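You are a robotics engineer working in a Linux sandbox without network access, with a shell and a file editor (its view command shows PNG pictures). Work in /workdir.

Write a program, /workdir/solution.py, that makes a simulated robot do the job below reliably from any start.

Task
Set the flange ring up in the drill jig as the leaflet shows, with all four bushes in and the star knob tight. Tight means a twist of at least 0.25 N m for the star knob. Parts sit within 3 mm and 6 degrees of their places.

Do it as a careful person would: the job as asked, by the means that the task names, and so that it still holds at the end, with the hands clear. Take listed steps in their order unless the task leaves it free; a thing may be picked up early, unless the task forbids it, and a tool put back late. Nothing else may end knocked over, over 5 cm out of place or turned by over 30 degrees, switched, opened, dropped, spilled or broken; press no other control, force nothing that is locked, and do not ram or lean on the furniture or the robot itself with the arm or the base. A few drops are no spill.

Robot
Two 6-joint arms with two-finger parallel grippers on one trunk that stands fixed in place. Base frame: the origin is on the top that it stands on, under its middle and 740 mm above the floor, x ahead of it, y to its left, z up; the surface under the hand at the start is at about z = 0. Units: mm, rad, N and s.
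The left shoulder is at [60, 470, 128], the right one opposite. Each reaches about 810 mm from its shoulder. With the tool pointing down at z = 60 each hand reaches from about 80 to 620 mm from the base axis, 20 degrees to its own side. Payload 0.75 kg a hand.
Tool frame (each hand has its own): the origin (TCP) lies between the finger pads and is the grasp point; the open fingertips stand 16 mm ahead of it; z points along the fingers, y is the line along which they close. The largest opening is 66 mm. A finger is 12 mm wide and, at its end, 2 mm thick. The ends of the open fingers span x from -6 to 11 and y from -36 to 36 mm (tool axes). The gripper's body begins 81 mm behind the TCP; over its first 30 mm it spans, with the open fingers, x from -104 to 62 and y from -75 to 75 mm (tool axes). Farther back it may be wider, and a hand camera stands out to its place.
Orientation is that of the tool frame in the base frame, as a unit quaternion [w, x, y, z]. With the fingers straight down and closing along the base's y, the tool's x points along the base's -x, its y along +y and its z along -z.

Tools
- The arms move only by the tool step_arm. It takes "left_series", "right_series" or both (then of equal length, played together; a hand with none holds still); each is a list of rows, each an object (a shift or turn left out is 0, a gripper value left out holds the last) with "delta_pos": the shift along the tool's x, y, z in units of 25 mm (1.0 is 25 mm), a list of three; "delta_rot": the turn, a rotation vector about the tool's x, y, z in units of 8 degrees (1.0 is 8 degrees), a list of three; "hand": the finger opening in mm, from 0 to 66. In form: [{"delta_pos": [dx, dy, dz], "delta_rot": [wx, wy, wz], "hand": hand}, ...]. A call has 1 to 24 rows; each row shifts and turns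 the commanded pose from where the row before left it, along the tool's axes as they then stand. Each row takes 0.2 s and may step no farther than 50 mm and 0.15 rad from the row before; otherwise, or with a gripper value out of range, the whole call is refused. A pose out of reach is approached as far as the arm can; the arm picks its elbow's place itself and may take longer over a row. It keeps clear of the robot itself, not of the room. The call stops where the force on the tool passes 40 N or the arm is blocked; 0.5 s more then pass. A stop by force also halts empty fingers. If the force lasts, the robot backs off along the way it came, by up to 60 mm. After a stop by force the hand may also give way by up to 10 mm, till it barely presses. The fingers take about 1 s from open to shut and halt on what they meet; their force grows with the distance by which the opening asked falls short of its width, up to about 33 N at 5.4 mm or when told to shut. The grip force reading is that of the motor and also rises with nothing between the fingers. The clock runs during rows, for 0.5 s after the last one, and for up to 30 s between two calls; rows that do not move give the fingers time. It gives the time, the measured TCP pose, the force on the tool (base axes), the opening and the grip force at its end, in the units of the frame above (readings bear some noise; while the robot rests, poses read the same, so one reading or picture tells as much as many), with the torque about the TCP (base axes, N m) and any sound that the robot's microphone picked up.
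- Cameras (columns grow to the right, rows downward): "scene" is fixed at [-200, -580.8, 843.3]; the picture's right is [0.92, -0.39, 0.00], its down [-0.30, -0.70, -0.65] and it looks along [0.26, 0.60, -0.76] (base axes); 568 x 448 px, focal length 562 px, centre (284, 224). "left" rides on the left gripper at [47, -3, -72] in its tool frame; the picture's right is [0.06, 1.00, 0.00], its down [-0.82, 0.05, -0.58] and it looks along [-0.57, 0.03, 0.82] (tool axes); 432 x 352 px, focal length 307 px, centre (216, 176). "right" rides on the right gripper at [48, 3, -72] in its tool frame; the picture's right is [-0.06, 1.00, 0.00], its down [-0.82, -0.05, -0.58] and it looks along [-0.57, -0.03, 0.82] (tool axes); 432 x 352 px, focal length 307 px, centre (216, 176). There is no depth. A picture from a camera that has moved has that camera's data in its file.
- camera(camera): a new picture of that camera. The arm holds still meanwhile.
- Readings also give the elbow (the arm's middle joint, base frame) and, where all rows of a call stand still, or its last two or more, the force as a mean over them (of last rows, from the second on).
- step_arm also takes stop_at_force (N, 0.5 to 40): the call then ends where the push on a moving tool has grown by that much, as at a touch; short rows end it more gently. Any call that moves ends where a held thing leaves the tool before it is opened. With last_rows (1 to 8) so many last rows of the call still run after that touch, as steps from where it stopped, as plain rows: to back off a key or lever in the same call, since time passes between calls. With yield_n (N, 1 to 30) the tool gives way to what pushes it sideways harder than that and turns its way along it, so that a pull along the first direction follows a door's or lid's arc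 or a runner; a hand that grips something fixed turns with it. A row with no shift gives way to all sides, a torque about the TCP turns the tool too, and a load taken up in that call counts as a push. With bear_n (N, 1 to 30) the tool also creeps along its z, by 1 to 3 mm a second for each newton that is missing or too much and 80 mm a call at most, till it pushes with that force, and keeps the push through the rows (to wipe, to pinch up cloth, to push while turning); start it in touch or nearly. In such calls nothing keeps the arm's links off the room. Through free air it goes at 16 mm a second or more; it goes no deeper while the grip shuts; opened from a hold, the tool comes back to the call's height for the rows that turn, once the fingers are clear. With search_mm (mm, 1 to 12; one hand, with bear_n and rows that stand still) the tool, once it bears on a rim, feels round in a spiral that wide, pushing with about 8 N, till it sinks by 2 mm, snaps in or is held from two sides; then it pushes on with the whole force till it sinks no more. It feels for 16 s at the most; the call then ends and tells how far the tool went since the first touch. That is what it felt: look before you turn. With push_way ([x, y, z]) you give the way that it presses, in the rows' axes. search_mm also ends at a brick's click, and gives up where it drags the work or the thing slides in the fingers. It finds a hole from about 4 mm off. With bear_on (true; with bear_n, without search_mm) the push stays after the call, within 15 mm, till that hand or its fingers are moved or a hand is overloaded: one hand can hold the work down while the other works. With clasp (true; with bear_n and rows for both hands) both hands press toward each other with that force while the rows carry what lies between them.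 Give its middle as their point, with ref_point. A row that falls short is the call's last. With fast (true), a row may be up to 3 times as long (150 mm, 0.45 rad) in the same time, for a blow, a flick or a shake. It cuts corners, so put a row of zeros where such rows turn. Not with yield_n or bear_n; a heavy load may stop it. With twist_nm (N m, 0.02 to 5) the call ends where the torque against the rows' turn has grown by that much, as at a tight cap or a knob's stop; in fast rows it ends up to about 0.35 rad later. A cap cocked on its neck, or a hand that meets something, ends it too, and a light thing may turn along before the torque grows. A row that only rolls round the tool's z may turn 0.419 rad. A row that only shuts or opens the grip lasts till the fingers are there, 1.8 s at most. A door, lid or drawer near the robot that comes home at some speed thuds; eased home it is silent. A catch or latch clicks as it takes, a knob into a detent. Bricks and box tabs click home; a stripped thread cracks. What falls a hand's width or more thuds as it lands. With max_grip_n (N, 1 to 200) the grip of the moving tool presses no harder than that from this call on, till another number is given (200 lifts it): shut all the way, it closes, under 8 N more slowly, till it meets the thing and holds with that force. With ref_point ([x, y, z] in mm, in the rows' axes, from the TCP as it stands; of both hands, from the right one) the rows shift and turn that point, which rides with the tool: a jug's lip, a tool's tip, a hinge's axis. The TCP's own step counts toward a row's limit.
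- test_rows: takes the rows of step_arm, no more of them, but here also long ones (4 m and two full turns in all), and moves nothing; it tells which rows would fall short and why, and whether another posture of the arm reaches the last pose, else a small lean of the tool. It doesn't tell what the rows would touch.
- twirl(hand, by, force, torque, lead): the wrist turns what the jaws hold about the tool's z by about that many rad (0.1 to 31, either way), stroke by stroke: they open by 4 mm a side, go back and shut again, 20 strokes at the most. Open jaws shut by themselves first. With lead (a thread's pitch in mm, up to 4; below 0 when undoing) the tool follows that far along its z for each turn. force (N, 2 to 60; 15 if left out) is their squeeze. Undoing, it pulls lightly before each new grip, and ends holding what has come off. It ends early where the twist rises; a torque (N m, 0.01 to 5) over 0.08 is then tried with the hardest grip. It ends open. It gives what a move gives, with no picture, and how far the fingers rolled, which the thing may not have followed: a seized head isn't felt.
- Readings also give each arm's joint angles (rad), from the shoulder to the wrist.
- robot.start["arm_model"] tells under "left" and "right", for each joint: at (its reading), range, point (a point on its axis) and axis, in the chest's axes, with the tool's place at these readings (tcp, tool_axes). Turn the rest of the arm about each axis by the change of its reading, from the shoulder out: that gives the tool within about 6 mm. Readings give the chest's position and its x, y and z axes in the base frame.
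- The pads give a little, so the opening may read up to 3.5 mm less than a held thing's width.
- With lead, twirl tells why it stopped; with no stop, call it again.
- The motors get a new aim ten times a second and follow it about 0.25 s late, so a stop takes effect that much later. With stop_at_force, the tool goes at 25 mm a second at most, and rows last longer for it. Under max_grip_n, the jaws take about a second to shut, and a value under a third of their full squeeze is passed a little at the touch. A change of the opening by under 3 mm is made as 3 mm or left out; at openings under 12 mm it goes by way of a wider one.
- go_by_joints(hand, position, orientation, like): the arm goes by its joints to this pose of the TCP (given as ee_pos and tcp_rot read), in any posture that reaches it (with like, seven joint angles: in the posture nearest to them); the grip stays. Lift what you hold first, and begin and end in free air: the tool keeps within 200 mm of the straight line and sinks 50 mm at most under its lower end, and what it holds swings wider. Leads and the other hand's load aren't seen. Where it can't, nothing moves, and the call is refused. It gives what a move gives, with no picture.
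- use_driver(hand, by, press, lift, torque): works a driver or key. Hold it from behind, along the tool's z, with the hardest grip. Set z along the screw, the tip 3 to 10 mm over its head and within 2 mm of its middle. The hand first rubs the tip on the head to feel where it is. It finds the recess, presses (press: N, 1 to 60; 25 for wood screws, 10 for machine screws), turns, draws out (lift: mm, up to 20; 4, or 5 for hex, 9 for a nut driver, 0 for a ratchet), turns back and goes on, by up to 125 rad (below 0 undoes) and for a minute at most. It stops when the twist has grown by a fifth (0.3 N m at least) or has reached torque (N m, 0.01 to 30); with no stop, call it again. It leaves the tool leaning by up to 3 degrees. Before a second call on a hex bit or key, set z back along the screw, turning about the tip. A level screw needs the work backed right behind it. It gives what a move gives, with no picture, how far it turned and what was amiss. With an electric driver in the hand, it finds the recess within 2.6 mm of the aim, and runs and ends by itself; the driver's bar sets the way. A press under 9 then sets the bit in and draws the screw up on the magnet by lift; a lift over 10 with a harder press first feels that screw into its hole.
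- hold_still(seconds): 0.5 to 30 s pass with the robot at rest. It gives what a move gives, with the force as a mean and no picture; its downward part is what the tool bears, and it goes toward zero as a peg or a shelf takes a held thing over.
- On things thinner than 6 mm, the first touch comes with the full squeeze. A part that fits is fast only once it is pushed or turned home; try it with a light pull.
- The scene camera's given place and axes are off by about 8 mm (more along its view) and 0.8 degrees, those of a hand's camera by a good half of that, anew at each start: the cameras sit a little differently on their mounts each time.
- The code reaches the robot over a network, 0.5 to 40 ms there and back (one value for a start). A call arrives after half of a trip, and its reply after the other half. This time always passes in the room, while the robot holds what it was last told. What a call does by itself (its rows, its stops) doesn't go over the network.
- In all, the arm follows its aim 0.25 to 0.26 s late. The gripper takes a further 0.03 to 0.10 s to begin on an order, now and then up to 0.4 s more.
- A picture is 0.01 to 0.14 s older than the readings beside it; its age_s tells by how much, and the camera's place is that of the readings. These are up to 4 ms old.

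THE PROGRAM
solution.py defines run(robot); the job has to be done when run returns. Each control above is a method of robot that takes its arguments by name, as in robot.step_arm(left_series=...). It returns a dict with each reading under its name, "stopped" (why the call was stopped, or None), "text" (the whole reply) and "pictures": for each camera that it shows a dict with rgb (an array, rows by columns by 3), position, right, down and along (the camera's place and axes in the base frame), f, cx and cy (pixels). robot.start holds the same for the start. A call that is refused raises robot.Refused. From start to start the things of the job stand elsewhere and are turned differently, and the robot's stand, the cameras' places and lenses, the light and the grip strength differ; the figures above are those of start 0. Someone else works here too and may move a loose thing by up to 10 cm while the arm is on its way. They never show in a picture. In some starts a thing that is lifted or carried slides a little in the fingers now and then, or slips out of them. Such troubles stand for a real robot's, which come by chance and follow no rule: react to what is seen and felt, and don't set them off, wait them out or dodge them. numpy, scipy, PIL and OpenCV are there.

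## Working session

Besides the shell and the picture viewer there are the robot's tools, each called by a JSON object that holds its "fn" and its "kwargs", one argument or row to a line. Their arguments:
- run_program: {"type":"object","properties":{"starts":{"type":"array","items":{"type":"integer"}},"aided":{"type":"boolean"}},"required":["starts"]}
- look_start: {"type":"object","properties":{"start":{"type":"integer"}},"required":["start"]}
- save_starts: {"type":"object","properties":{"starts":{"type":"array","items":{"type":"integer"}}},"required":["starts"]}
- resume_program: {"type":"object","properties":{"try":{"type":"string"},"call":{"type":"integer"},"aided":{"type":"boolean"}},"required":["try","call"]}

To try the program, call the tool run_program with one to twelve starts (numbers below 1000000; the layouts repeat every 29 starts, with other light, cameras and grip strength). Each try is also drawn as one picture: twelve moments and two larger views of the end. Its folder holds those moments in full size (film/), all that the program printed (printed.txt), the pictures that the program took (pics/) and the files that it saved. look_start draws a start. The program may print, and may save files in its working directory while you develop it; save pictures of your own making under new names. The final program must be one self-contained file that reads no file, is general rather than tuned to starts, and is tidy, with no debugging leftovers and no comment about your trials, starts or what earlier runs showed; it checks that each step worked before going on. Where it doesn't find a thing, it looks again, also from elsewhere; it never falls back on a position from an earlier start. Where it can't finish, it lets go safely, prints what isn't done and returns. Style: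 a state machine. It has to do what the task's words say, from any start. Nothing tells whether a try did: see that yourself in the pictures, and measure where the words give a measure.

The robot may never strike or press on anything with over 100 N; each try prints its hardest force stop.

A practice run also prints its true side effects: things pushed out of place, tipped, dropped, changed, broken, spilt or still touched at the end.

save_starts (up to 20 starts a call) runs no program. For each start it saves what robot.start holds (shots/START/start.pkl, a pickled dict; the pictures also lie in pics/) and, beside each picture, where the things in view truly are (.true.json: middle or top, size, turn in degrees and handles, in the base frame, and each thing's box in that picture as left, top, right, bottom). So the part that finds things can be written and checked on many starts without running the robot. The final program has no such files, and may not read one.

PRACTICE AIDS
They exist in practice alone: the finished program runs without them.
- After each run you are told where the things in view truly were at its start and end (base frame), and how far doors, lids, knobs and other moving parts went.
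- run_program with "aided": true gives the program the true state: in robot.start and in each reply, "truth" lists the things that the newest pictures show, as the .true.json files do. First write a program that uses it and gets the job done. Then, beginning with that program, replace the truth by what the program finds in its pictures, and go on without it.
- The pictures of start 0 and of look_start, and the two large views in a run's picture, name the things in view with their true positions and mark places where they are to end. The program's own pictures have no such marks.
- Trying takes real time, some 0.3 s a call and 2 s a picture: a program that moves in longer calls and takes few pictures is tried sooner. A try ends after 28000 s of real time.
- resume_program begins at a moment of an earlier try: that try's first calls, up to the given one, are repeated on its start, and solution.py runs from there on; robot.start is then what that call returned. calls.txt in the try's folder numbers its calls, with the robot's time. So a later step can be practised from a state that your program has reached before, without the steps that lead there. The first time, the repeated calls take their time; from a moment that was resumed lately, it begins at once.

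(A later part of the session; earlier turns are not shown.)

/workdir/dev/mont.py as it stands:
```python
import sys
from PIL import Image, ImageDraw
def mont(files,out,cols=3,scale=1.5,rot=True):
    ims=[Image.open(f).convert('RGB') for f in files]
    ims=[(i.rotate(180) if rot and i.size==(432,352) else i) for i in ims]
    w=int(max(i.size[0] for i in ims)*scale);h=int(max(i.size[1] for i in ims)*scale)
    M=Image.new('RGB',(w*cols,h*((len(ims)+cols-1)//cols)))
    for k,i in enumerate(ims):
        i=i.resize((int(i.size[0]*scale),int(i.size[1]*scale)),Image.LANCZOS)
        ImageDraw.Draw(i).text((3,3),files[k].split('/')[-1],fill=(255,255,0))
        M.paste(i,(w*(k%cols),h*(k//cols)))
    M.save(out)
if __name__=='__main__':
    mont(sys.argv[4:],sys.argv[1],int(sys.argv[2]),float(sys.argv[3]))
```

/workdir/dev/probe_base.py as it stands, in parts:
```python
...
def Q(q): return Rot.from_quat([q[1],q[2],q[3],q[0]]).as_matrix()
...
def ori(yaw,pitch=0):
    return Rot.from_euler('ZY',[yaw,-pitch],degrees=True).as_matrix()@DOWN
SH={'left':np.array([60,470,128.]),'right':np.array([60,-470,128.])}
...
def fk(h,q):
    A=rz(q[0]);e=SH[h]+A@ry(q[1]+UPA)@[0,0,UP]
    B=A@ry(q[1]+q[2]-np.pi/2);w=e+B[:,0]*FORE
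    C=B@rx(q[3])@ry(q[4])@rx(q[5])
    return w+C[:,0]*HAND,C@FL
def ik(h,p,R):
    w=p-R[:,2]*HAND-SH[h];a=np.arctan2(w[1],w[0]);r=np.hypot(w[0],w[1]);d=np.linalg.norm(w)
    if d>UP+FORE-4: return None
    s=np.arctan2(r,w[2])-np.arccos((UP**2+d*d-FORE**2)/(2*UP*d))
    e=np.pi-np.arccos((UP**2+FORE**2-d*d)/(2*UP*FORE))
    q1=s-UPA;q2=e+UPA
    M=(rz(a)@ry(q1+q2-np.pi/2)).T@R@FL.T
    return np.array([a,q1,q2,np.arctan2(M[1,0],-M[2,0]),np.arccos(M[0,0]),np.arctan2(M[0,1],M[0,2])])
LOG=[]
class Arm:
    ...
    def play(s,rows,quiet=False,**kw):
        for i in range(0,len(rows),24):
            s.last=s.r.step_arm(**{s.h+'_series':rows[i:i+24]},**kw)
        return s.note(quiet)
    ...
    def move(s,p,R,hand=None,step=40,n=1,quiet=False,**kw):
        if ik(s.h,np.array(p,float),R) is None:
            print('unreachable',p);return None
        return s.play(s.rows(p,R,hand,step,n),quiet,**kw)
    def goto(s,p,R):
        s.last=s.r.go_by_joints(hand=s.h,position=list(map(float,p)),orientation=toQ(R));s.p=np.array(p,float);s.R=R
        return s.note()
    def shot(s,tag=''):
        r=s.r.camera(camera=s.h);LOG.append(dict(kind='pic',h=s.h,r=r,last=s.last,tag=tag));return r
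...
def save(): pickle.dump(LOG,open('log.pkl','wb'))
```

View /workdir/tmp/a.png

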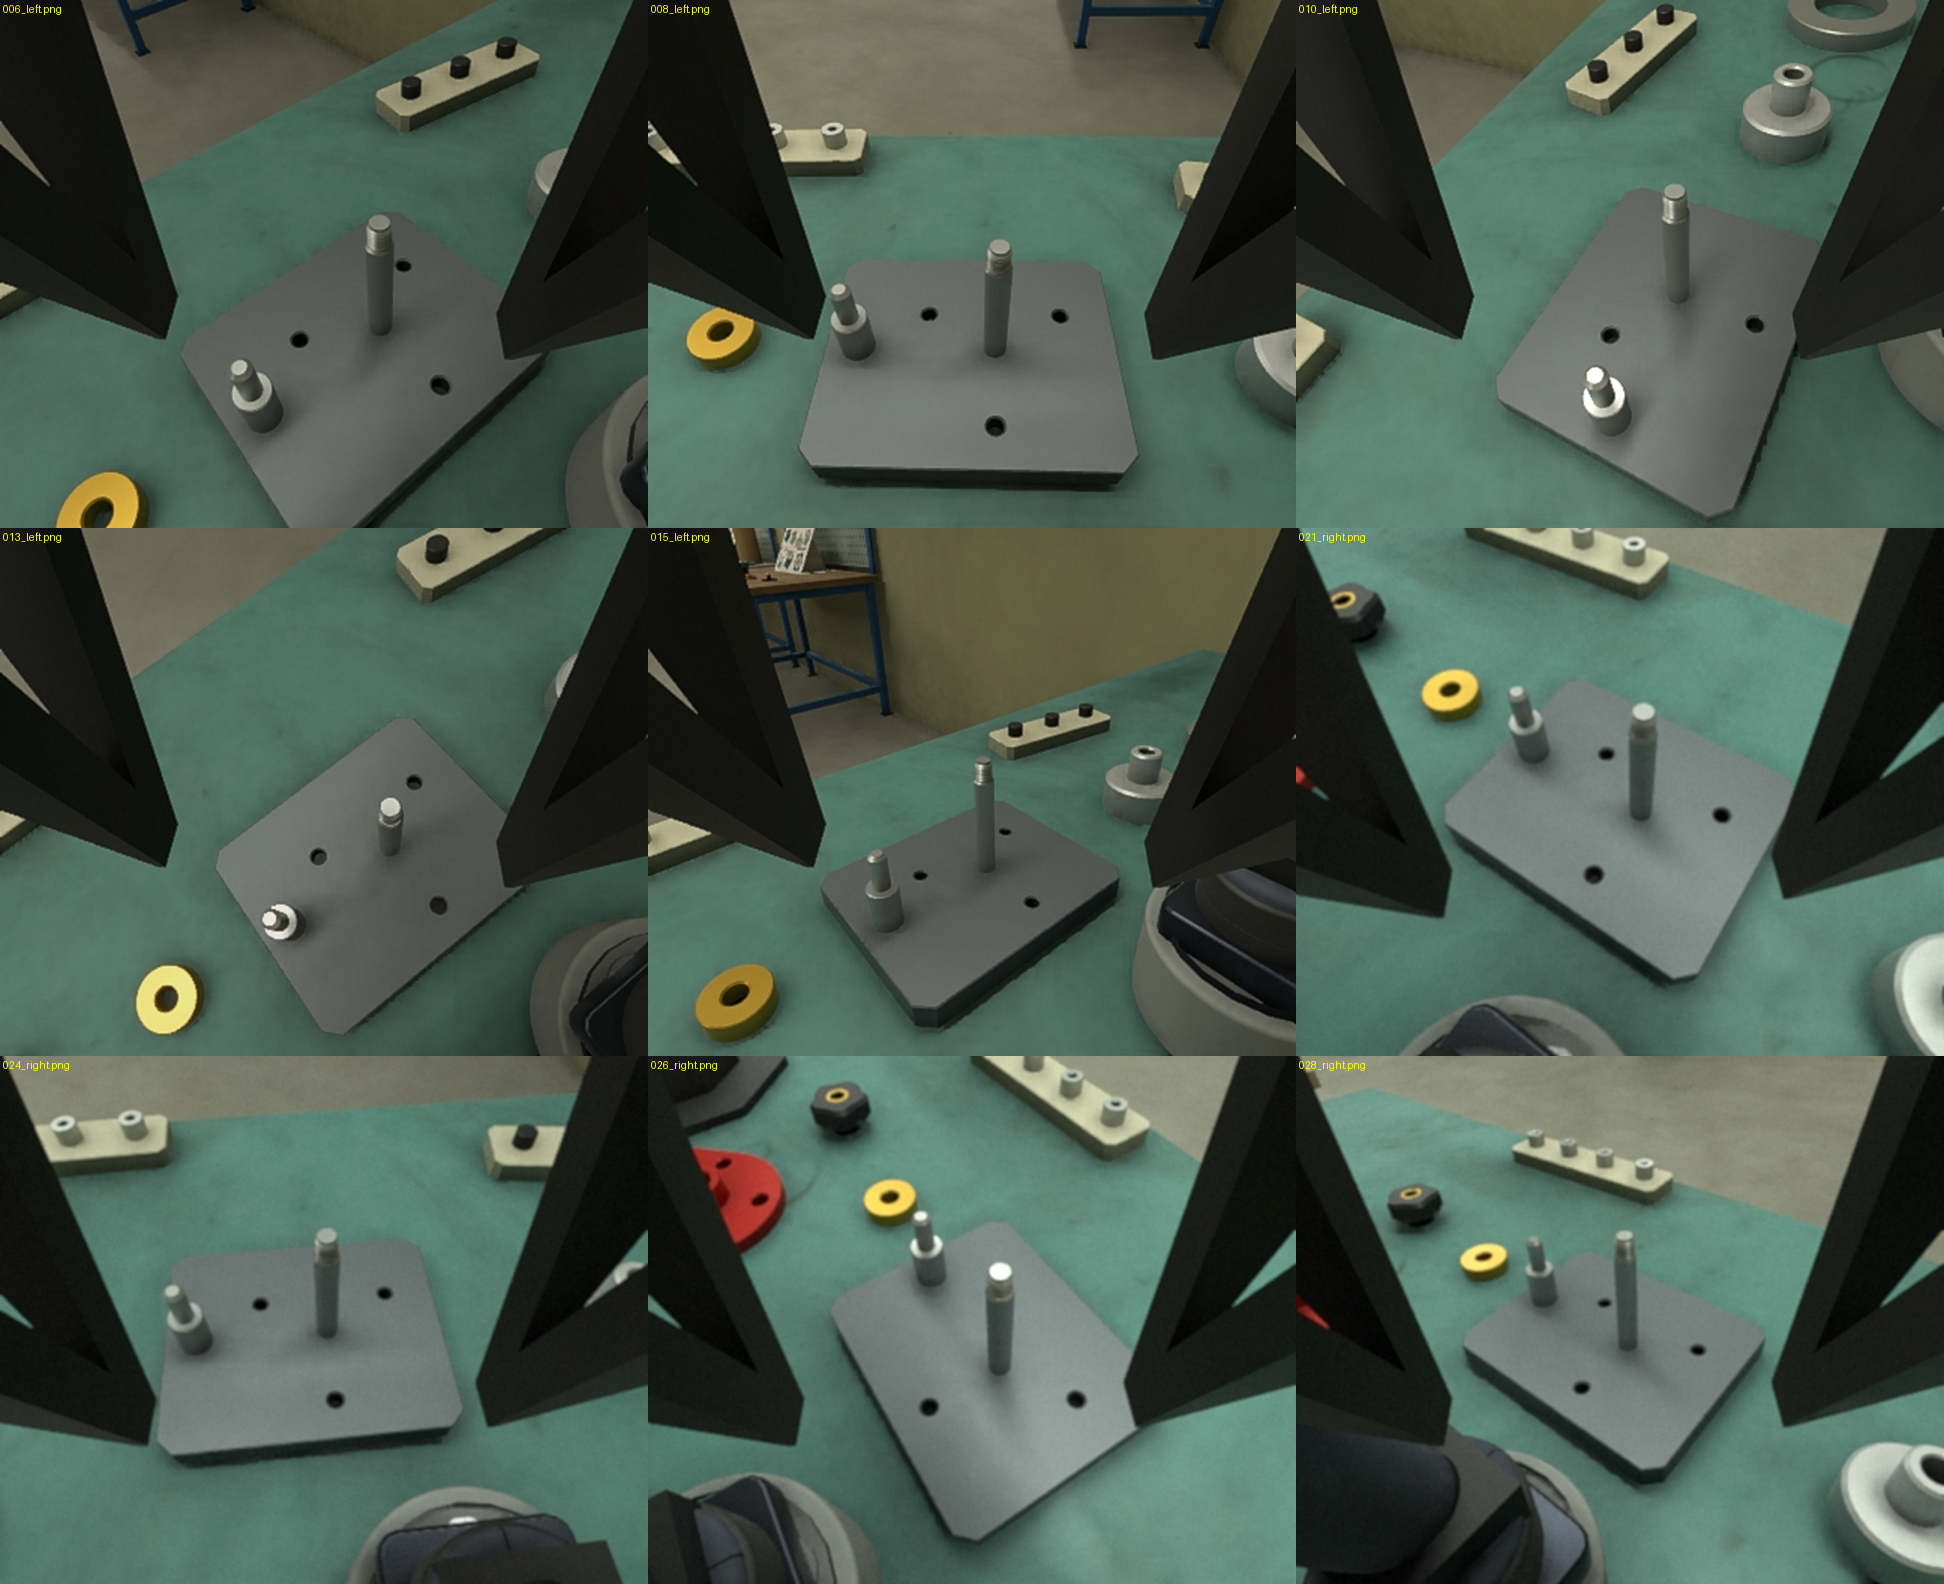

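```bash
cd /workdir; F=($(ls runs/005_start20/pics/*.png)); python3 dev/mont.py tmp/a.png 3 1.5 ${F[12]} ${F[15]} ${F[16]} ${F[17]} ${F[20]} ${F[21]} ${F[22]} ${F[25]} ${F[26]};  python3 dev/mont.py tmp/b.png 3 1.5 ${F[27]} ${F[30]} ${F[31]} ${F[32]} ${F[35]} ${F[36]} ${F[37]} ${F[40]} ${F[41]} ${F[42]} ${F[45]} ${F[46]}
```

```text
(no output)
```

View /workdir/tmp/a.png

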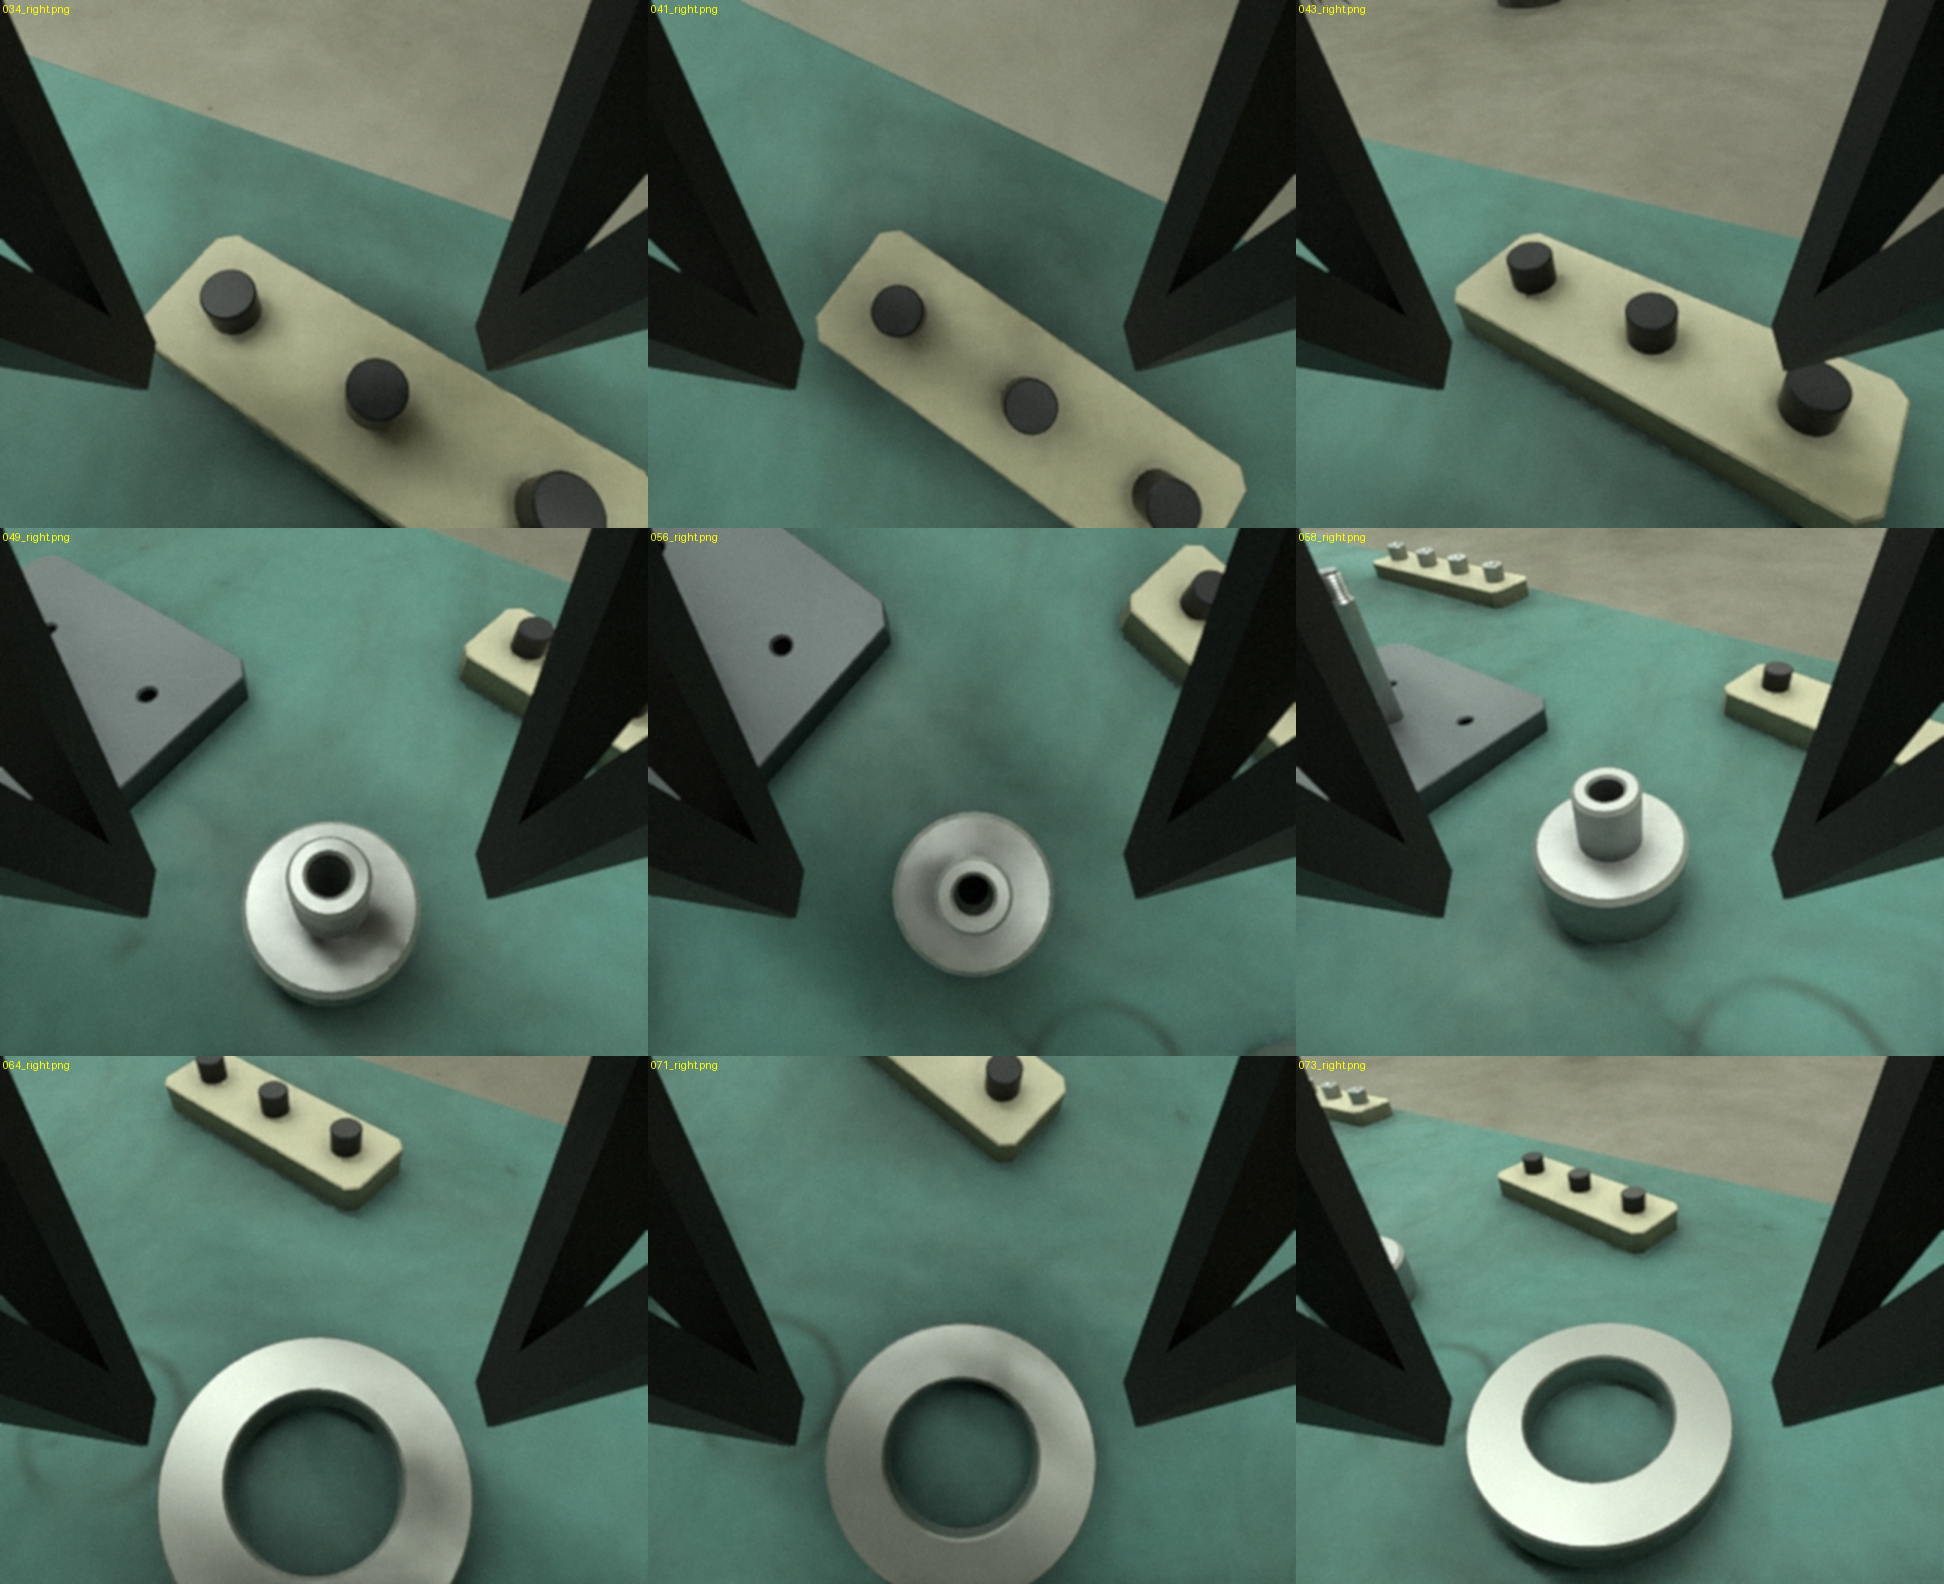

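View /workdir/tmp/b.png

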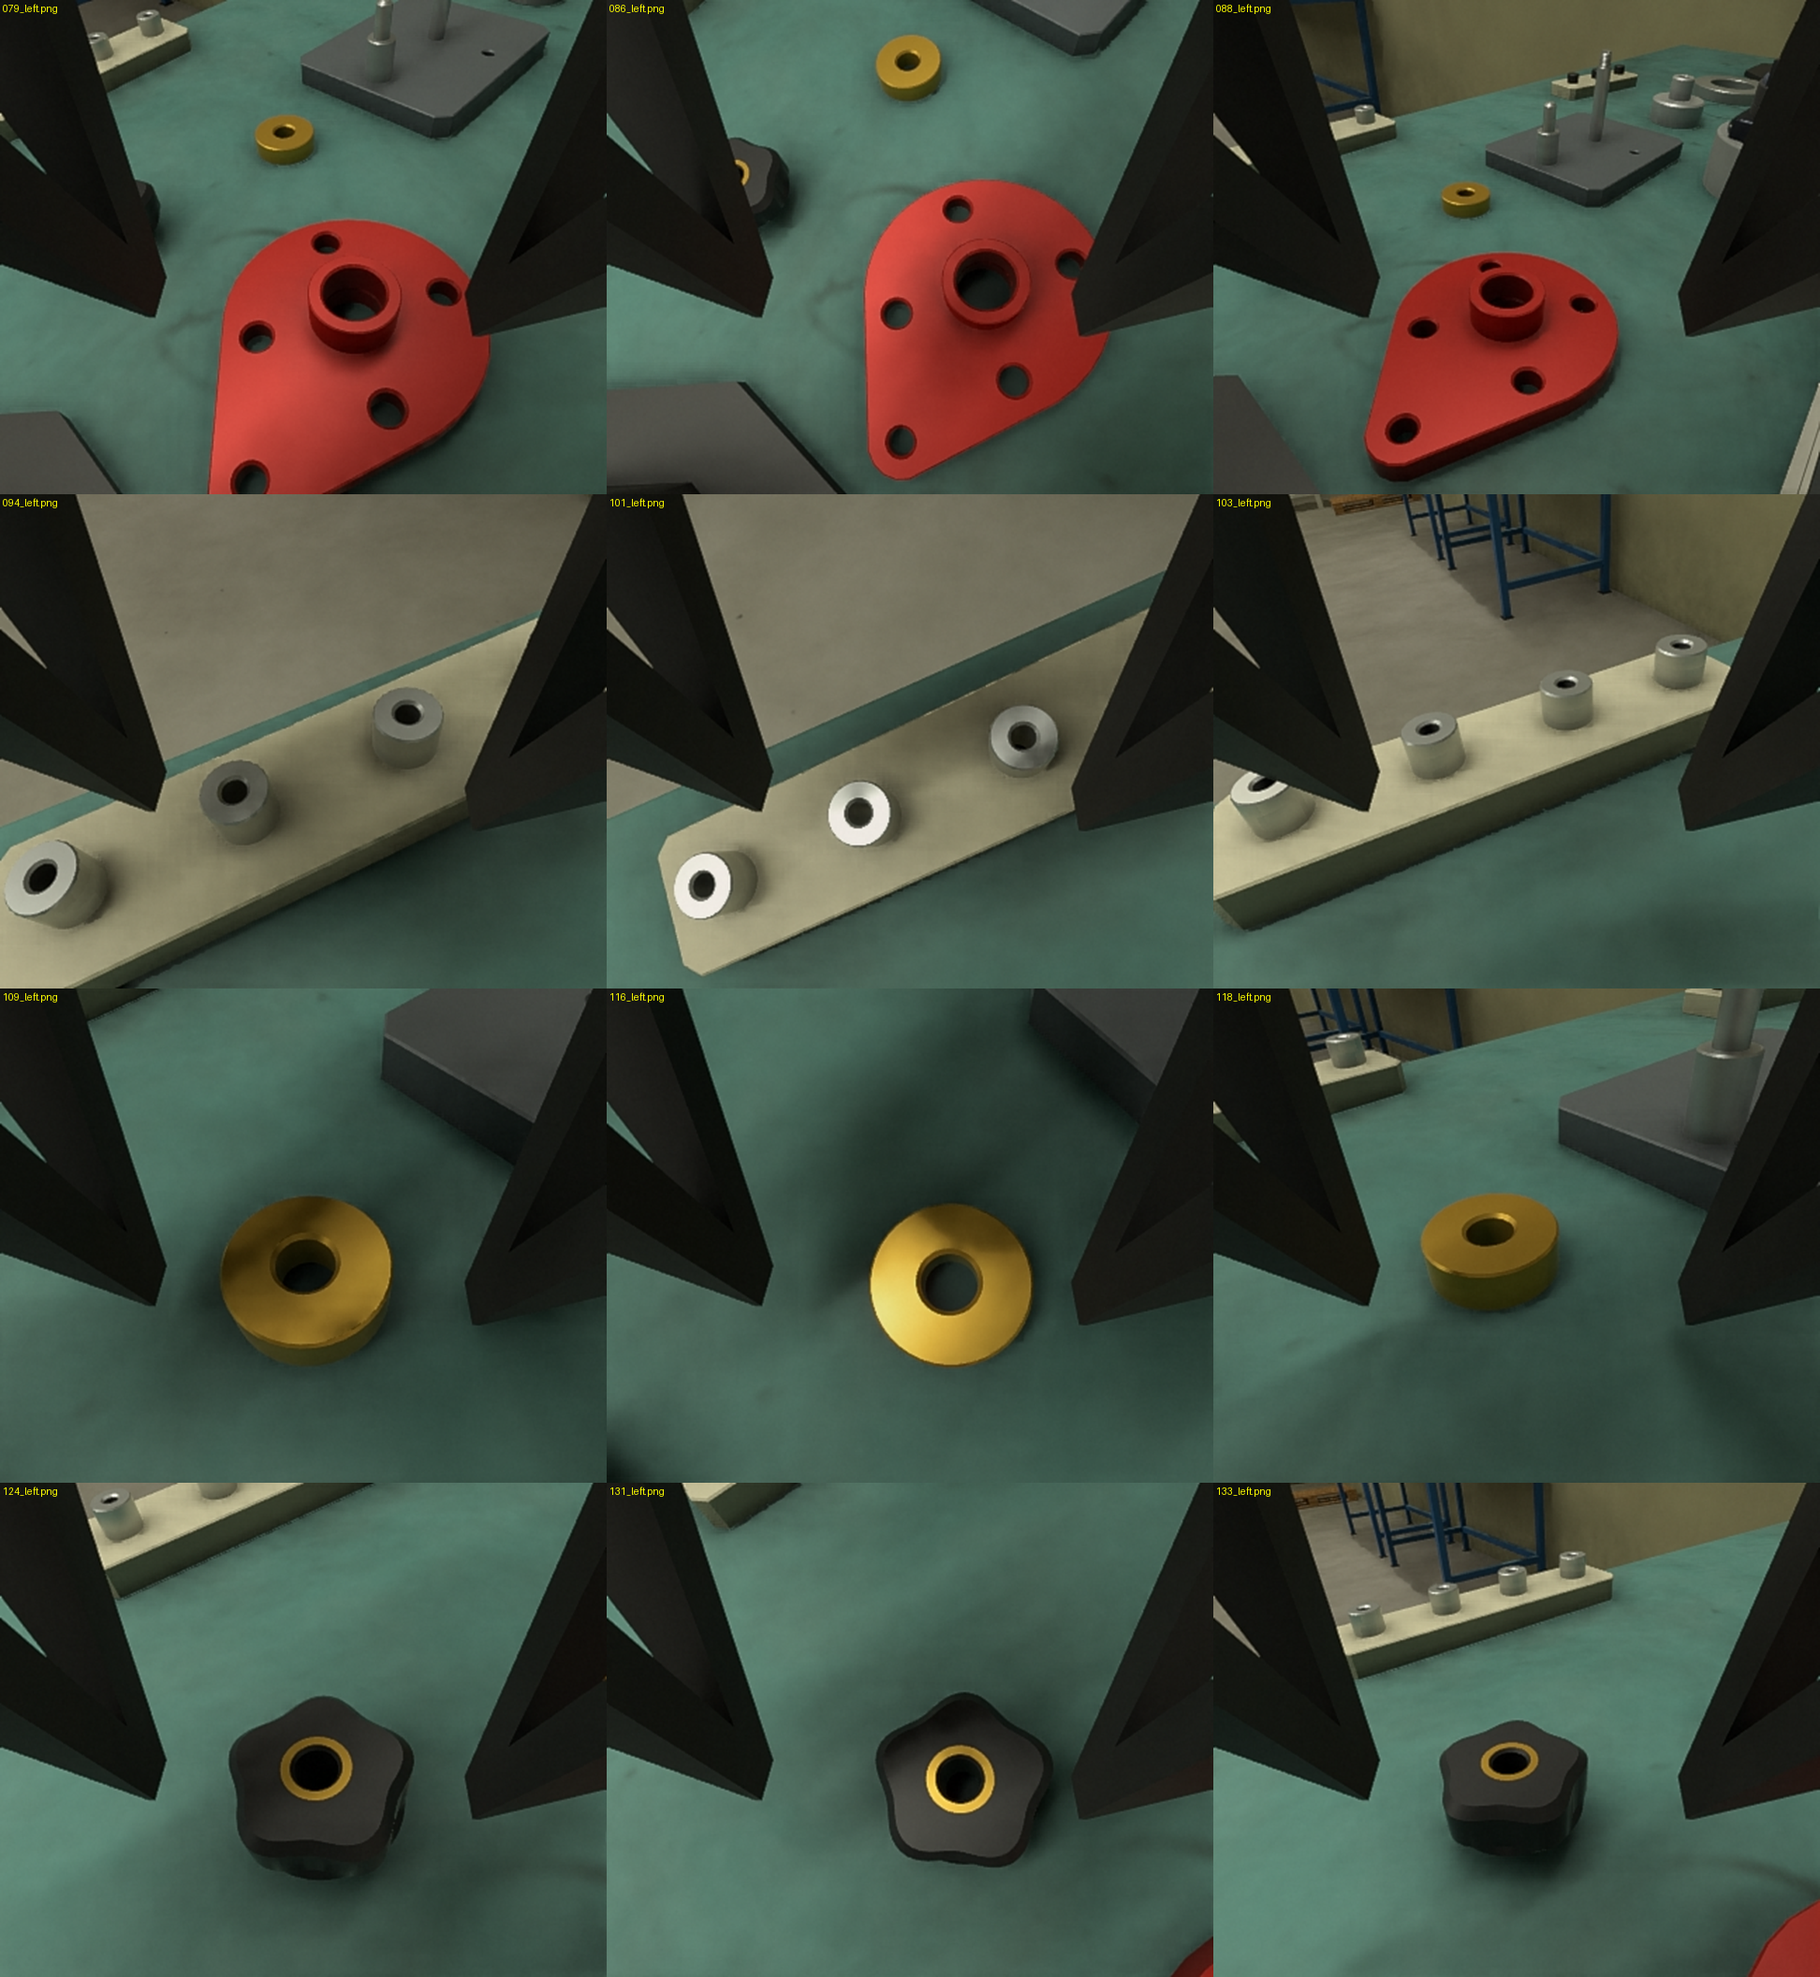

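```bash
cd /workdir; cat dev/probe_base.py > solution.py; cat >> solution.py <<'E'
import time
def run(robot):
    t0=time.time()
    L=Arm(robot,'left');R=Arm(robot,'right')
    R.goto([330,-400,220],ori(0))
    L.goto([150,60,140],ori(-45))
    q0=ik('left',L.p,L.R)
    for j,d in enumerate([.002,.003,.003,.004,.004,.004]):
        k=0
        for dk in [1]*10+[-1]*20+[1]*10:
            k+=dk;q=q0.copy();q[j]+=k*d
            L.move(*fk('left',q),quiet=True);LOG[-1]['j']=j
    print(time.time()-t0,L.last['time_s'])
    for A in (L,R):
        A.move([300,np.sign(SH[A.h][1])*400,200],ori(0))
        for g in (66,50,35,20,8,0,66):
            A.play([{'hand':g},{}]);A.shot('fingers')
    print(time.time()-t0)
    save()
E
```

```text
(no output)
```

{"fn": "run_program", "kwargs": {
  "starts": [20]
}}

```text
start 20: the program ran to its end; ended at 205 s after 272 calls; force stops 0; side effects: none; picture: runs/006_start20/film.png
truly, at the start (base frame, mm): jig base middle [145.0, 53.0, 47.0], turned 90.0 degrees; rest button middle [274.0, -215.0, 17.0], turned 82.0 degrees; rest button middle [280.0, -167.0, 17.0], turned 82.0 degrees; rest button middle [287.0, -120.0, 17.0], turned 82.0 degrees; centring boss middle [138.0, -119.0, 25.0], turned 100.0 degrees; flange ring middle [134.0, -286.0, 8.0], turned 80.0 degrees; bush plate middle [42.0, 281.0, 14.0], turned 101.0 degrees; drill bush middle [331.0, 165.0, 18.0], turned 92.0 degrees; drill bush middle [330.0, 213.0, 18.0], turned 92.0 degrees; drill bush middle [328.0, 261.0, 18.0], turned 92.0 degrees; drill bush middle [327.0, 309.0, 18.0], turned 92.0 degrees; thrust collar middle [156.0, 192.0, 6.0], turned 76.0 degrees; star knob middle [168.0, 302.0, 14.0], turned 54.0 degrees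; bush stand middle [329.0, 237.0, 8.0], turned 92.0 degrees; button stand middle [280.0, -167.0, 8.0], turned 82.0 degrees
truly, at the end (base frame, mm): jig base middle [145.0, 53.0, 47.0], turned 90.0 degrees; rest button middle [274.0, -215.0, 17.0], turned 82.0 degrees; rest button middle [280.0, -167.0, 17.0], turned 82.0 degrees; rest button middle [287.0, -120.0, 17.0], turned 82.0 degrees; centring boss middle [138.0, -119.0, 25.0], turned 100.0 degrees; flange ring middle [134.0, -286.0, 8.0], turned 80.0 degrees; bush plate middle [42.0, 281.0, 14.0], turned 101.0 degrees; drill bush middle [331.0, 165.0, 18.0], turned 92.0 degrees; drill bush middle [330.0, 213.0, 18.0], turned 92.0 degrees; drill bush middle [328.0, 261.0, 18.0], turned 92.0 degrees; drill bush middle [327.0, 309.0, 18.0], turned 92.0 degrees; thrust collar middle [156.0, 192.0, 6.0], turned 76.0 degrees; star knob middle [168.0, 302.0, 14.0], turned 54.0 degrees; bush stand middle [329.0, 237.0, 8.0], turned 92.0 degrees; button stand middle [280.0, -167.0, 8.0], turned 82.0 degrees
right [ 330. -400.  220.] err [ 4.7 -0.3 -6. ] [-0.34  1.03 -0.11] None 1.1 [3.0, 0.8, 0.8] 66.0
left [150.  60. 140.] err [ 0.4  0.9 -0.6] [ 0.3   0.12 -0.03] None 3.2 [0.7, -1.2, 2.3] 66.0
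268.82546758651733 184.1
left [300. 400. 200.] err [ -4.8  -2.  -10.8] [ 0.46  1.72 -0.23] None 186.7 [-0.6, 0.1, -1.2] 66.0
left [300. 400. 200.] err [ -4.5  -1.  -10.2] [0.34 1.72 0.  ] None 187.6 [0.7, 0.2, -1.9] 66.0
left [300. 400. 200.] err [-4.  -0.4 -9.9] [0.34 1.6  0.  ] None 189.2 [0.2, -0.2, -1.4] 50.0
left [300. 400. 200.] err [-4.5 -0.6 -9. ] [0.46 1.72 0.  ] None 190.4 [-0.2, 0.3, -2.2] 35.2
left [300. 400. 200.] err [-4.2 -0.1 -8.6] [0.46 1.6  0.  ] None 191.6 [0.5, 0.0, -1.1] 20.0
left [300. 400. 200.] err [-4.1 -0.3 -8.5] [0.34 1.6  0.  ] None 192.8 [1.4, 0.3, -0.9] 8.0
left [300. 400. 200.] err [-4.2 -0.2 -8.3] [0.34 1.6  0.  ] None 194.0 [0.3, -0.8, -0.5] 0.0
left [300. 400. 200.] err [-4.  -0.2 -8. ] [0.34 1.49 0.  ] None 195.8 [0.2, 0.6, -0.8] 66.0
right [ 300. -400.  200.] err [ 4.2 -1.2 -2. ] [-0.57  1.26 -0.11] None 196.6 [3.0, 0.1, 1.4] 66.0
right [ 300. -400.  200.] err [ 2.6 -0.7 -3.1] [-0.57  1.38  0.  ] None 197.6 [2.8, 0.9, 1.8] 66.0
right [ 300. -400.  200.] err [ 2.2 -0.5 -3.4] [-0.46  1.38 -0.11] None 198.8 [3.1, -0.4, 1.5] 50.0
right [ 300. -400.  200.] err [ 2.6 -0.6 -3.6] [-0.46  1.38 -0.11] None 199.9 [3.2, -0.2, 0.7] 35.2
right [ 300. -400.  200.] err [ 2.  -0.6 -2.7] [-0.34  1.15  0.  ] None 201.1 [2.1, 0.6, 1.3] 20.0
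right [ 300. -400.  200.] err [ 2.  -0.8 -2.7] [-0.34  1.15  0.  ] None 202.3 [1.6, 0.7, -0.6] 8.0
right [ 300. -400.  200.] err [ 2.  -1.1 -2.7] [-0.46  1.03  0.11] None 203.5 [1.0, 0.7, -0.3] 0.0
right [ 300. -400.  200.] err [ 1.8 -1.  -2.7] [-0.46  1.15  0.  ] None 205.3 [0.5, 0.4, -0.4] 66.0
311.75127696990967
```

```bash
cd /workdir; python3 - <<'E'
import sys;sys.path.insert(0,'dev')
from probe_base import *
import glob
L=pickle.load(open(sorted(glob.glob('runs/*_start20'))[-1]+'/log.pkl','rb'))
np.set_printoptions(precision=1)
q0=ik('left',L[1]['p'],L[1]['R']);print(q0)
for j in range(6):
    E=[e for e in L if e.get('j')==j]
    qc=np.array([ik('left',e['p'],e['R']) for e in E])-q0
    qm=np.array([ik('left',np.array(e['r']['left_ee_pos']),Q(e['r']['left_tcp_rot'])) for e in E])-q0
    qr=np.array([np.array(e['r']['left_joint angles'])[[0,1,3,4,5,6]]*[-1,1,1,-1,1,-1] for e in E])-q0
    print(j,'cmd',(qc[:,j]*1000).round().astype(int));print('  ik',qm[:,j]*1000);print('  rd',(qr[:,j]*1000).round().astype(int));print(' others',qm[0]*1000,qm[-1]*1000)
E
```

```text
[-1.4  0.2  1.6  0.   1.3 -0.6]
0 cmd [  2   4   6   8  10  12  14  16  18  20  18  16  14  12  10   8   6   4   2   0  -2  -4  -6  -8 -10 -12 -14 -16 -18 -20 -18 -16 -14 -12 -10  -8  -6  -4  -2   0]
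  ik [  1.3   1.    2.7   2.7   5.4   8.4  10.8  11.   13.9  16.6  16.6  16.8  16.3  13.6  13.6   9.6   9.5   6.3   2.    1.7   1.8   0.6   0.4  -3.5  -4.6  -9.8 -12.2 -15.  -17.5 -18.2 -19.1 -19.1 -19.1
 -15.2 -15.  -11.   -8.1  -4.9  -2.8  -0.5]
  rd [  2   2   2   4   6   8  11  11  13  16  16  16  16  15  15   9   9   8   2   1   1   1   1  -3  -5 -10 -12 -15 -19 -19 -19 -19 -19 -15 -15 -10  -8  -5  -3   1]
 others [ 1.3  1.6  4.2 -1.  -0.2  2. ] [-0.5  9.8 11.6 -0.2 -4.3  4.5]
1 cmd [  3   6   9  12  15  18  21  24  27  30  27  24  21  18  15  12   9   6   3   0  -3  -6  -9 -12 -15 -18 -21 -24 -27 -30 -27 -24 -21 -18 -15 -12  -9  -6  -3   0]
  ik [10.1 10.1 12.3 14.4 19.9 20.2 25.5 25.9 27.6 30.1 37.4 36.6 36.4 36.5 36.2 36.  38.  35.4 34.7 36.  34.6 34.1 32.4 23.6 23.1 23.2 19.2 17.7 14.  11.3 11.4 10.9 11.7 11.4 11.1 11.2 10.1 10.7  9.8
 10. ]
  rd [11 11 13 15 20 20 25 25 29 31 38 38 38 38 38 38 38 36 36 36 36 36 34 24 24 24 18 18 13 13 11 11 11 11 11 11 11 11 11 11]
 others [-0.5 10.1 11.2 -0.2 -4.1  4.5] [-0.6 10.   9.7  0.3 -5.2 -0.2]
2 cmd [  3   6   9  12  15  18  21  24  27  30  27  24  21  18  15  12   9   6   3   0  -3  -6  -9 -12 -15 -18 -21 -24 -27 -30 -27 -24 -21 -18 -15 -12  -9  -6  -3   0]
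  ik [ 12.8  13.1  11.7  12.5  15.4  21.2  22.6  28.   29.5  31.3  30.5  30.5  31.7  28.1  26.7  25.7  23.5  16.9  15.8  12.8   5.6   4.5   4.3  -3.7 -11.7 -10.1 -10.1 -18.  -18.8 -21.5 -23.  -21.7 -21.7
 -20.2 -12.8 -11.9  -9.8  -5.8  -1.1  -0.4]
  rd [ 13  13  13  13  17  20  22  29  31  31  31  31  31  27  26  26  24  17  15  12   5   5   5  -4  -9  -9 -11 -20 -20 -20 -22 -22 -22 -20 -13 -11  -9  -4  -1  -1]
 others [-0.5 10.7 12.8 -0.2 -6.3  2.6] [-1.5 13.1 -0.4 -0.4 -2.7  1.7]
3 cmd [  4   8  12  16  20  24  28  32  36  40  36  32  28  24  20  16  12   8   4   0  -4  -8 -12 -16 -20 -24 -28 -32 -36 -40 -36 -32 -28 -24 -20 -16 -12  -8  -4   0]
  ik [ -0.4  -2.   11.1  11.1  11.1  21.3  20.8  31.1  31.1  36.8  35.2  33.5  33.5  22.1  23.8  23.7  17.5   6.2   5.    5.   -4.1  -4.1  -3.6 -14.4 -14.4 -25.8 -25.8 -30.4 -33.3 -34.5 -33.3 -36.1 -31.6
 -28.7 -25.9 -23.  -18.4 -14.4  -9.3  -8.1]
  rd [  0   0  10  10  10  21  21  31  31  35  35  33  33  23  23  23  19   5   5   5  -5  -5  -5 -16 -16 -24 -24 -31 -35 -35 -35 -35 -31 -30 -26 -23 -17 -14 -10  -7]
 others [-1.4 12.9  0.3 -0.4 -3.2  1.8] [-0.2 15.2  4.9 -8.1 -0.  -2.3]
4 cmd [  4   8  12  16  20  24  28  32  36  40  36  32  28  24  20  16  12   8   4   0  -4  -8 -12 -16 -20 -24 -28 -32 -36 -40 -36 -32 -28 -24 -20 -16 -12  -8  -4   0]
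  ik [  0.9  -0.2   7.7   9.4  13.9  24.   24.3  24.   36.4  36.5  36.4  36.5  32.4  27.9  22.8  17.7  14.4   8.1   7.8   2.7  -2.1  -2.   -1.5 -14.1 -14.1 -14.9 -25.5 -27.1 -30.7 -31.5 -30.2 -31.7 -30.
 -30.1 -20.  -18.  -18.3 -12.7 -12.7  -1.9]
  rd [  2   2  11  13  14  25  25  25  37  37  37  37  35  30  23  18  16   9   9   4   0  -1  -1 -14 -14 -15 -26 -28 -28 -28 -29 -31 -28 -28 -19 -19 -19 -10 -10  -1]
 others [ 0.5 14.9  4.4 -8.1  0.9 -1.6] [-0.9 16.8  4.   1.  -1.9 -0.6]
5 cmd [  4   8  12  16  20  24  28  32  36  40  36  32  28  24  20  16  12   8   4   0  -4  -8 -12 -16 -20 -24 -28 -32 -36 -40 -36 -32 -28 -24 -20 -16 -12  -8  -4   0]
  ik [ -1.3   8.4   8.5  14.5  14.8  15.6  19.8  31.3  31.3  33.1  37.2  38.   38.1  38.   21.5  21.7  21.6  17.7  17.7   2.8   3.3   2.2   0.4 -17.5 -18.2 -20.7 -22.5 -22.5 -23.1 -40.5 -33.8 -32.9 -32.9
 -26.  -26.  -19.8 -17.9 -17.9 -15.6  -8.2]
  rd [  0   7   7  16  16  17  19  31  31  33  35  37  37  37  21  21  21  17  17   4   4   2   0 -17 -17 -19 -21 -21 -23 -38 -33 -31 -31 -26 -26 -19 -17 -17 -14  -7]
 others [-1.5 16.3  4.7  0.9 -2.2 -1.3] [-1.  14.8  7.2 -2.  -3.7 -8.2]
```

```bash
cd /workdir; python3 - <<'E'
import sys;sys.path.insert(0,'dev')
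from probe_base import *
import glob
L=pickle.load(open('runs/006_start20/log.pkl','rb'))
def jac(h,q):
    p,R=fk(h,q);J=np.zeros((6,6))
    for j in range(6):
        d=q.copy();d[j]+=1e-5;p2,R2=fk(h,d);J[:3,j]=(p2-p)/1e-5/1000;J[3:,j]=Rot.from_matrix(R2@R.T).as_rotvec()/1e-5
    return J
np.set_printoptions(precision=2)
q0=ik('left',L[1]['p'],L[1]['R']);J=jac('left',q0)
for j in range(6):
    E=[e for e in L if e.get('j')==j]
    qc=np.array([ik('left',e['p'],e['R']) for e in E])-q0
    qm=np.array([ik('left',np.array(e['r']['left_ee_pos']),Q(e['r']['left_tcp_rot'])) for e in E])-q0
    tau=np.array([J.T@np.r_[e['r']['left_wrist_force'],e['r']['left_torque']] for e in E])
    print(j,'err',((qm-qc)[:,j]*1000).round().astype(int));print('  tau',(tau[:,j]*100).round().astype(int))
    if j in(3,5):
        print(np.array([np.array(e['r']['left_ee_pos'])-e['p'] for e in E]).T.round(1))
L=pickle.load(open('runs/005_start20/log.pkl','rb'))
prev={}
for e in L[:74]:
    if e['kind']=='move' and e['h']=='left':
        h=e['h'];qc=ik(h,e['p'],e['R']);qm=ik(h,np.array(e['r'][h+'_ee_pos']),Q(e['r'][h+'_tcp_rot']))
        tau=jac(h,qm).T@np.r_[e['r']['left_wrist_force'],e['r']['left_torque']]
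        print((qc-prev.get(h,qc)).round(2),((qm-qc)*1000).round(),tau);prev[h]=qc
E
F=($(ls runs/006_start20/pics/*.png)); python3 dev/mont.py tmp/a.png 4 1 ${F[3]} ${F[5]} ${F[6]} ${F[8]} ${F[10]} ${F[12]} ${F[13]} ${F[15]}
```

```text
0 err [-1 -3 -3 -5 -5 -4 -3 -5 -4 -3 -1  1  2  2  4  2  4  2  0  2  4  5  6  5  5  2  2  1  0  2 -1 -3 -5 -3 -5 -3 -2 -1 -1  0]
  tau [-28 -14  14  -8  18  -7  10   6  22  32 -17   1  -2  18 -14 -10  31 -12 -15 -18 -13 -10  20 -11 -22   1 -27   5 -17  20  34 -15  37  -3 -21  -1   6   5  15   1]
1 err [ 7  4  3  2  5  2  5  2  1  0 10 13 15 18 21 24 29 29 32 36 38 40 41 36 38 41 40 42 41 41 38 35 33 29 26 23 19 17 13 10]
  tau [ -2  15  38 -16 -29 -30  33 -38 -13 -21 -19  47   0   3  23  45   3  36  63  75  27  39  48  30  28  62   0  54  11  89  61  54  18  31  47  16 -42 -10 -32 -40]
2 err [10  7  3  0  0  3  2  4  2  1  4  7 11 10 12 14 14 11 13 13  9 11 13  8  3  8 11  6  8  8  4  2 -1 -2  2  0 -1  0  2  0]
  tau [ -93    2  -73  -76  -44  -85 -104  -63   -1  -38   45   29   84  151   34   11  109  104   80  137  130   59  125  112  127   61  136  105   33   97   26  -65  -36  -64  -72   14  -32  -80  -10
  -49]
3 err [ -4 -10  -1  -5  -9  -3  -7  -1  -5  -3  -1   1   5  -2   4   8   5  -2   1   5   0   4   8   2   6  -2   2   2   3   6   3  -4  -4  -5  -6  -7  -6  -6  -5  -8]
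  tau [  1   0   2 -17  13   0  -8   2  19  -5   4 -19 -14 -20  18   8   5  -2  -2  16  -1   8  12  -8   4   6  10  -2  -6  -4  15  -2  -1   8 -16 -16  -3   0  -6  -6]
[[-1.3 -1.6  0.2 -0.5 -1.3 -1.  -1.5 -0.5 -1.1 -1.3 -0.6 -0.1  0.7  0.   0.7  0.7  0.7 -0.9 -0.2  0.5 -0.7 -0.1  0.7 -0.5  0.3 -0.5  0.2 -0.9 -0.8 -0.7 -1.9 -2.1 -2.2 -2.2 -1.9 -1.9 -1.5 -1.9 -1.6
  -1.9]
 [-1.  -0.9 -0.6 -0.7 -0.5 -0.3 -0.3  0.4  0.3  0.2  0.6  1.2  1.2  0.8  1.   1.   1.1  1.8  1.8  2.   1.7  1.8  1.9  1.6  1.7  1.6  1.7  1.6  1.3  1.4  1.   1.   1.   0.9  0.9  0.8  0.8  0.9  0.6
   0.8]
 [-5.5 -5.6 -5.6 -5.8 -6.1 -6.4 -6.5 -6.6 -6.6 -6.7 -6.9 -7.4 -7.6 -8.1 -8.1 -8.2 -8.2 -8.2 -8.1 -8.  -7.8 -7.8 -7.8 -7.9 -7.9 -8.  -8.  -7.8 -7.9 -7.8 -7.7 -7.8 -7.7 -7.9 -7.8 -7.7 -7.7 -7.7 -7.7
  -7.8]]
4 err [-3 -8 -4 -7 -6  0 -4 -8  0 -3  0  5  4  4  3  2  2  0  4  3  2  6 10  2  6  9  3  5  5  9  6  0 -2 -6  0 -2 -6 -5 -9 -2]
  tau [-14 -46  14 -26  10  55   9 -31  34 -11   9  38  10   4  10 -37   6 -40  18  15  -8  28  31 -54  21  39   7   4  31  45  32 -41  12 -44  -5 -10 -32  -9   5  38]
5 err [ -5   0  -4  -1  -5  -8  -8  -1  -5  -7   1   6  10  14   1   6  10  10  14   3   7  10  12  -1   2   3   5   9  13   0   2  -1  -5  -2  -6  -4  -6 -10 -12  -8]
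  tau [ 0 -3 -1 -1 -3 -1 -1 -1 -1 -4 -2  0  3 -1 -3  0 -1  6  2  3  1  0  0  1  0  5  2 -1  1 -1 -3 -1 -1  1  2 -3 -1 -2  2 -1]
[[-0.6 -0.8 -0.8 -0.9 -0.8 -0.4 -0.5 -1.  -1.  -0.5 -0.5 -0.5 -0.5 -0.5 -0.3 -0.2 -0.2 -0.5 -0.5  0.6  0.3  0.1  0.1  0.5  0.5  0.2  0.2  0.2 -0.1  0.1 -0.3 -0.4 -0.4 -0.5 -0.5 -0.5 -0.  -0.5 -0.8
  -1. ]
 [ 0.6  0.6  0.7  0.7  0.7  0.9  0.9  0.8  0.8  0.9  1.1  1.   0.9  0.8  1.   0.9  0.8  0.8  0.9  0.4  0.4  0.4  0.5  0.7  0.8  0.8  0.9  0.9  0.9  0.9  1.2  1.2  1.2  1.3  1.2  0.3  0.5  0.8  0.8
   0.9]
 [-8.2 -8.2 -8.2 -8.3 -8.3 -8.4 -8.3 -8.3 -8.3 -8.3 -8.3 -8.2 -8.  -7.9 -7.8 -7.7 -7.7 -7.8 -7.9 -7.8 -7.9 -8.2 -8.3 -8.4 -8.4 -8.5 -8.6 -8.6 -8.7 -8.5 -8.5 -8.5 -8.5 -8.5 -8.5 -8.4 -8.5 -8.5 -8.5
  -8.3]]
[0. 0. 0. 0. 0. 0.] [ 4. 26. -3.  1.  4.  2.] [ 0.34 -0.04 -0.94  0.26 -0.49  0.01]
[-1.1   0.37 -0.25  0.   -0.12 -0.41] [10. -5. 17. -1.  0.  4.] [-0.25  0.08  0.91 -0.09  0.57  0.01]
[-0.16 -0.07  0.08  0.   -0.01 -0.16] [11. 35. -8. -1.  6.  5.] [ 0.1  -0.03 -0.72  0.1  -0.39 -0.01]
[-0.05  0.17 -0.22  0.    0.05 -0.74] [-1. -1. 16.  0. -3.  5.] [ 0.02  0.81  1.3   0.02  0.44 -0.02]
[ 0.13 -0.23  0.3   0.   -0.07  1.23] [ -7.  29.   4.   1.   1. -14.] [ 0.04  0.02 -0.98  0.04 -0.61  0.01]
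[ 0.12  0.37 -0.6  -0.21  0.52 -0.33] [ -7.  -2.  25.   8. -10.   5.] [-0.27  0.19  1.14  0.01  0.74  0.02]
[-0.61 -0.55  0.86  0.57 -0.68 -0.68] [  8.  29. -10. -14.   8.  10.] [ 0.02  0.02 -0.79  0.17 -0.44  0.01]
[ 0.21  0.07 -0.19 -0.35  0.21  0.32] [-0.  3.  8.  6. -2. -1.] [ 0.07  0.25  1.12  0.06  0.48 -0.02]
[ 1.26 -0.15  0.11  0.    0.04  0.57] [-2. -3. 29. -0. -8.  2.] [-0.04  0.24  0.93 -0.08  0.51 -0.01]
[-1.23 -0.41  0.39  0.    0.02 -0.39] [15.  3. -2. -1.  1.  6.] [-0.08 -0.14 -0.62 -0.02 -0.09  0.02]
[-0.2   0.11  0.17  0.   -0.28 -0.2 ] [ 17. -18.   4.  -2.  13.  17.] [ 0.03 -0.22 -0.46  0.07  0.05 -0.  ]
[-0.02  0.15 -0.1   0.   -0.05 -0.85] [ 1. -2.  9. -0. 11.  5.] [ 0.1   0.22  1.1   0.12  0.68 -0.01]
[ 0.13 -0.22  0.14  0.    0.09  1.47] [-1. 17. -6. -3. -3. -5.] [ 0.1  -0.09 -0.98  0.12 -0.79  0.  ]
[ 0.28  0.3  -0.26 -0.21  0.24 -0.17] [-8. -4. 15.  5. -9.  3.] [-0.2   0.19  1.01  0.    0.3   0.02]
```

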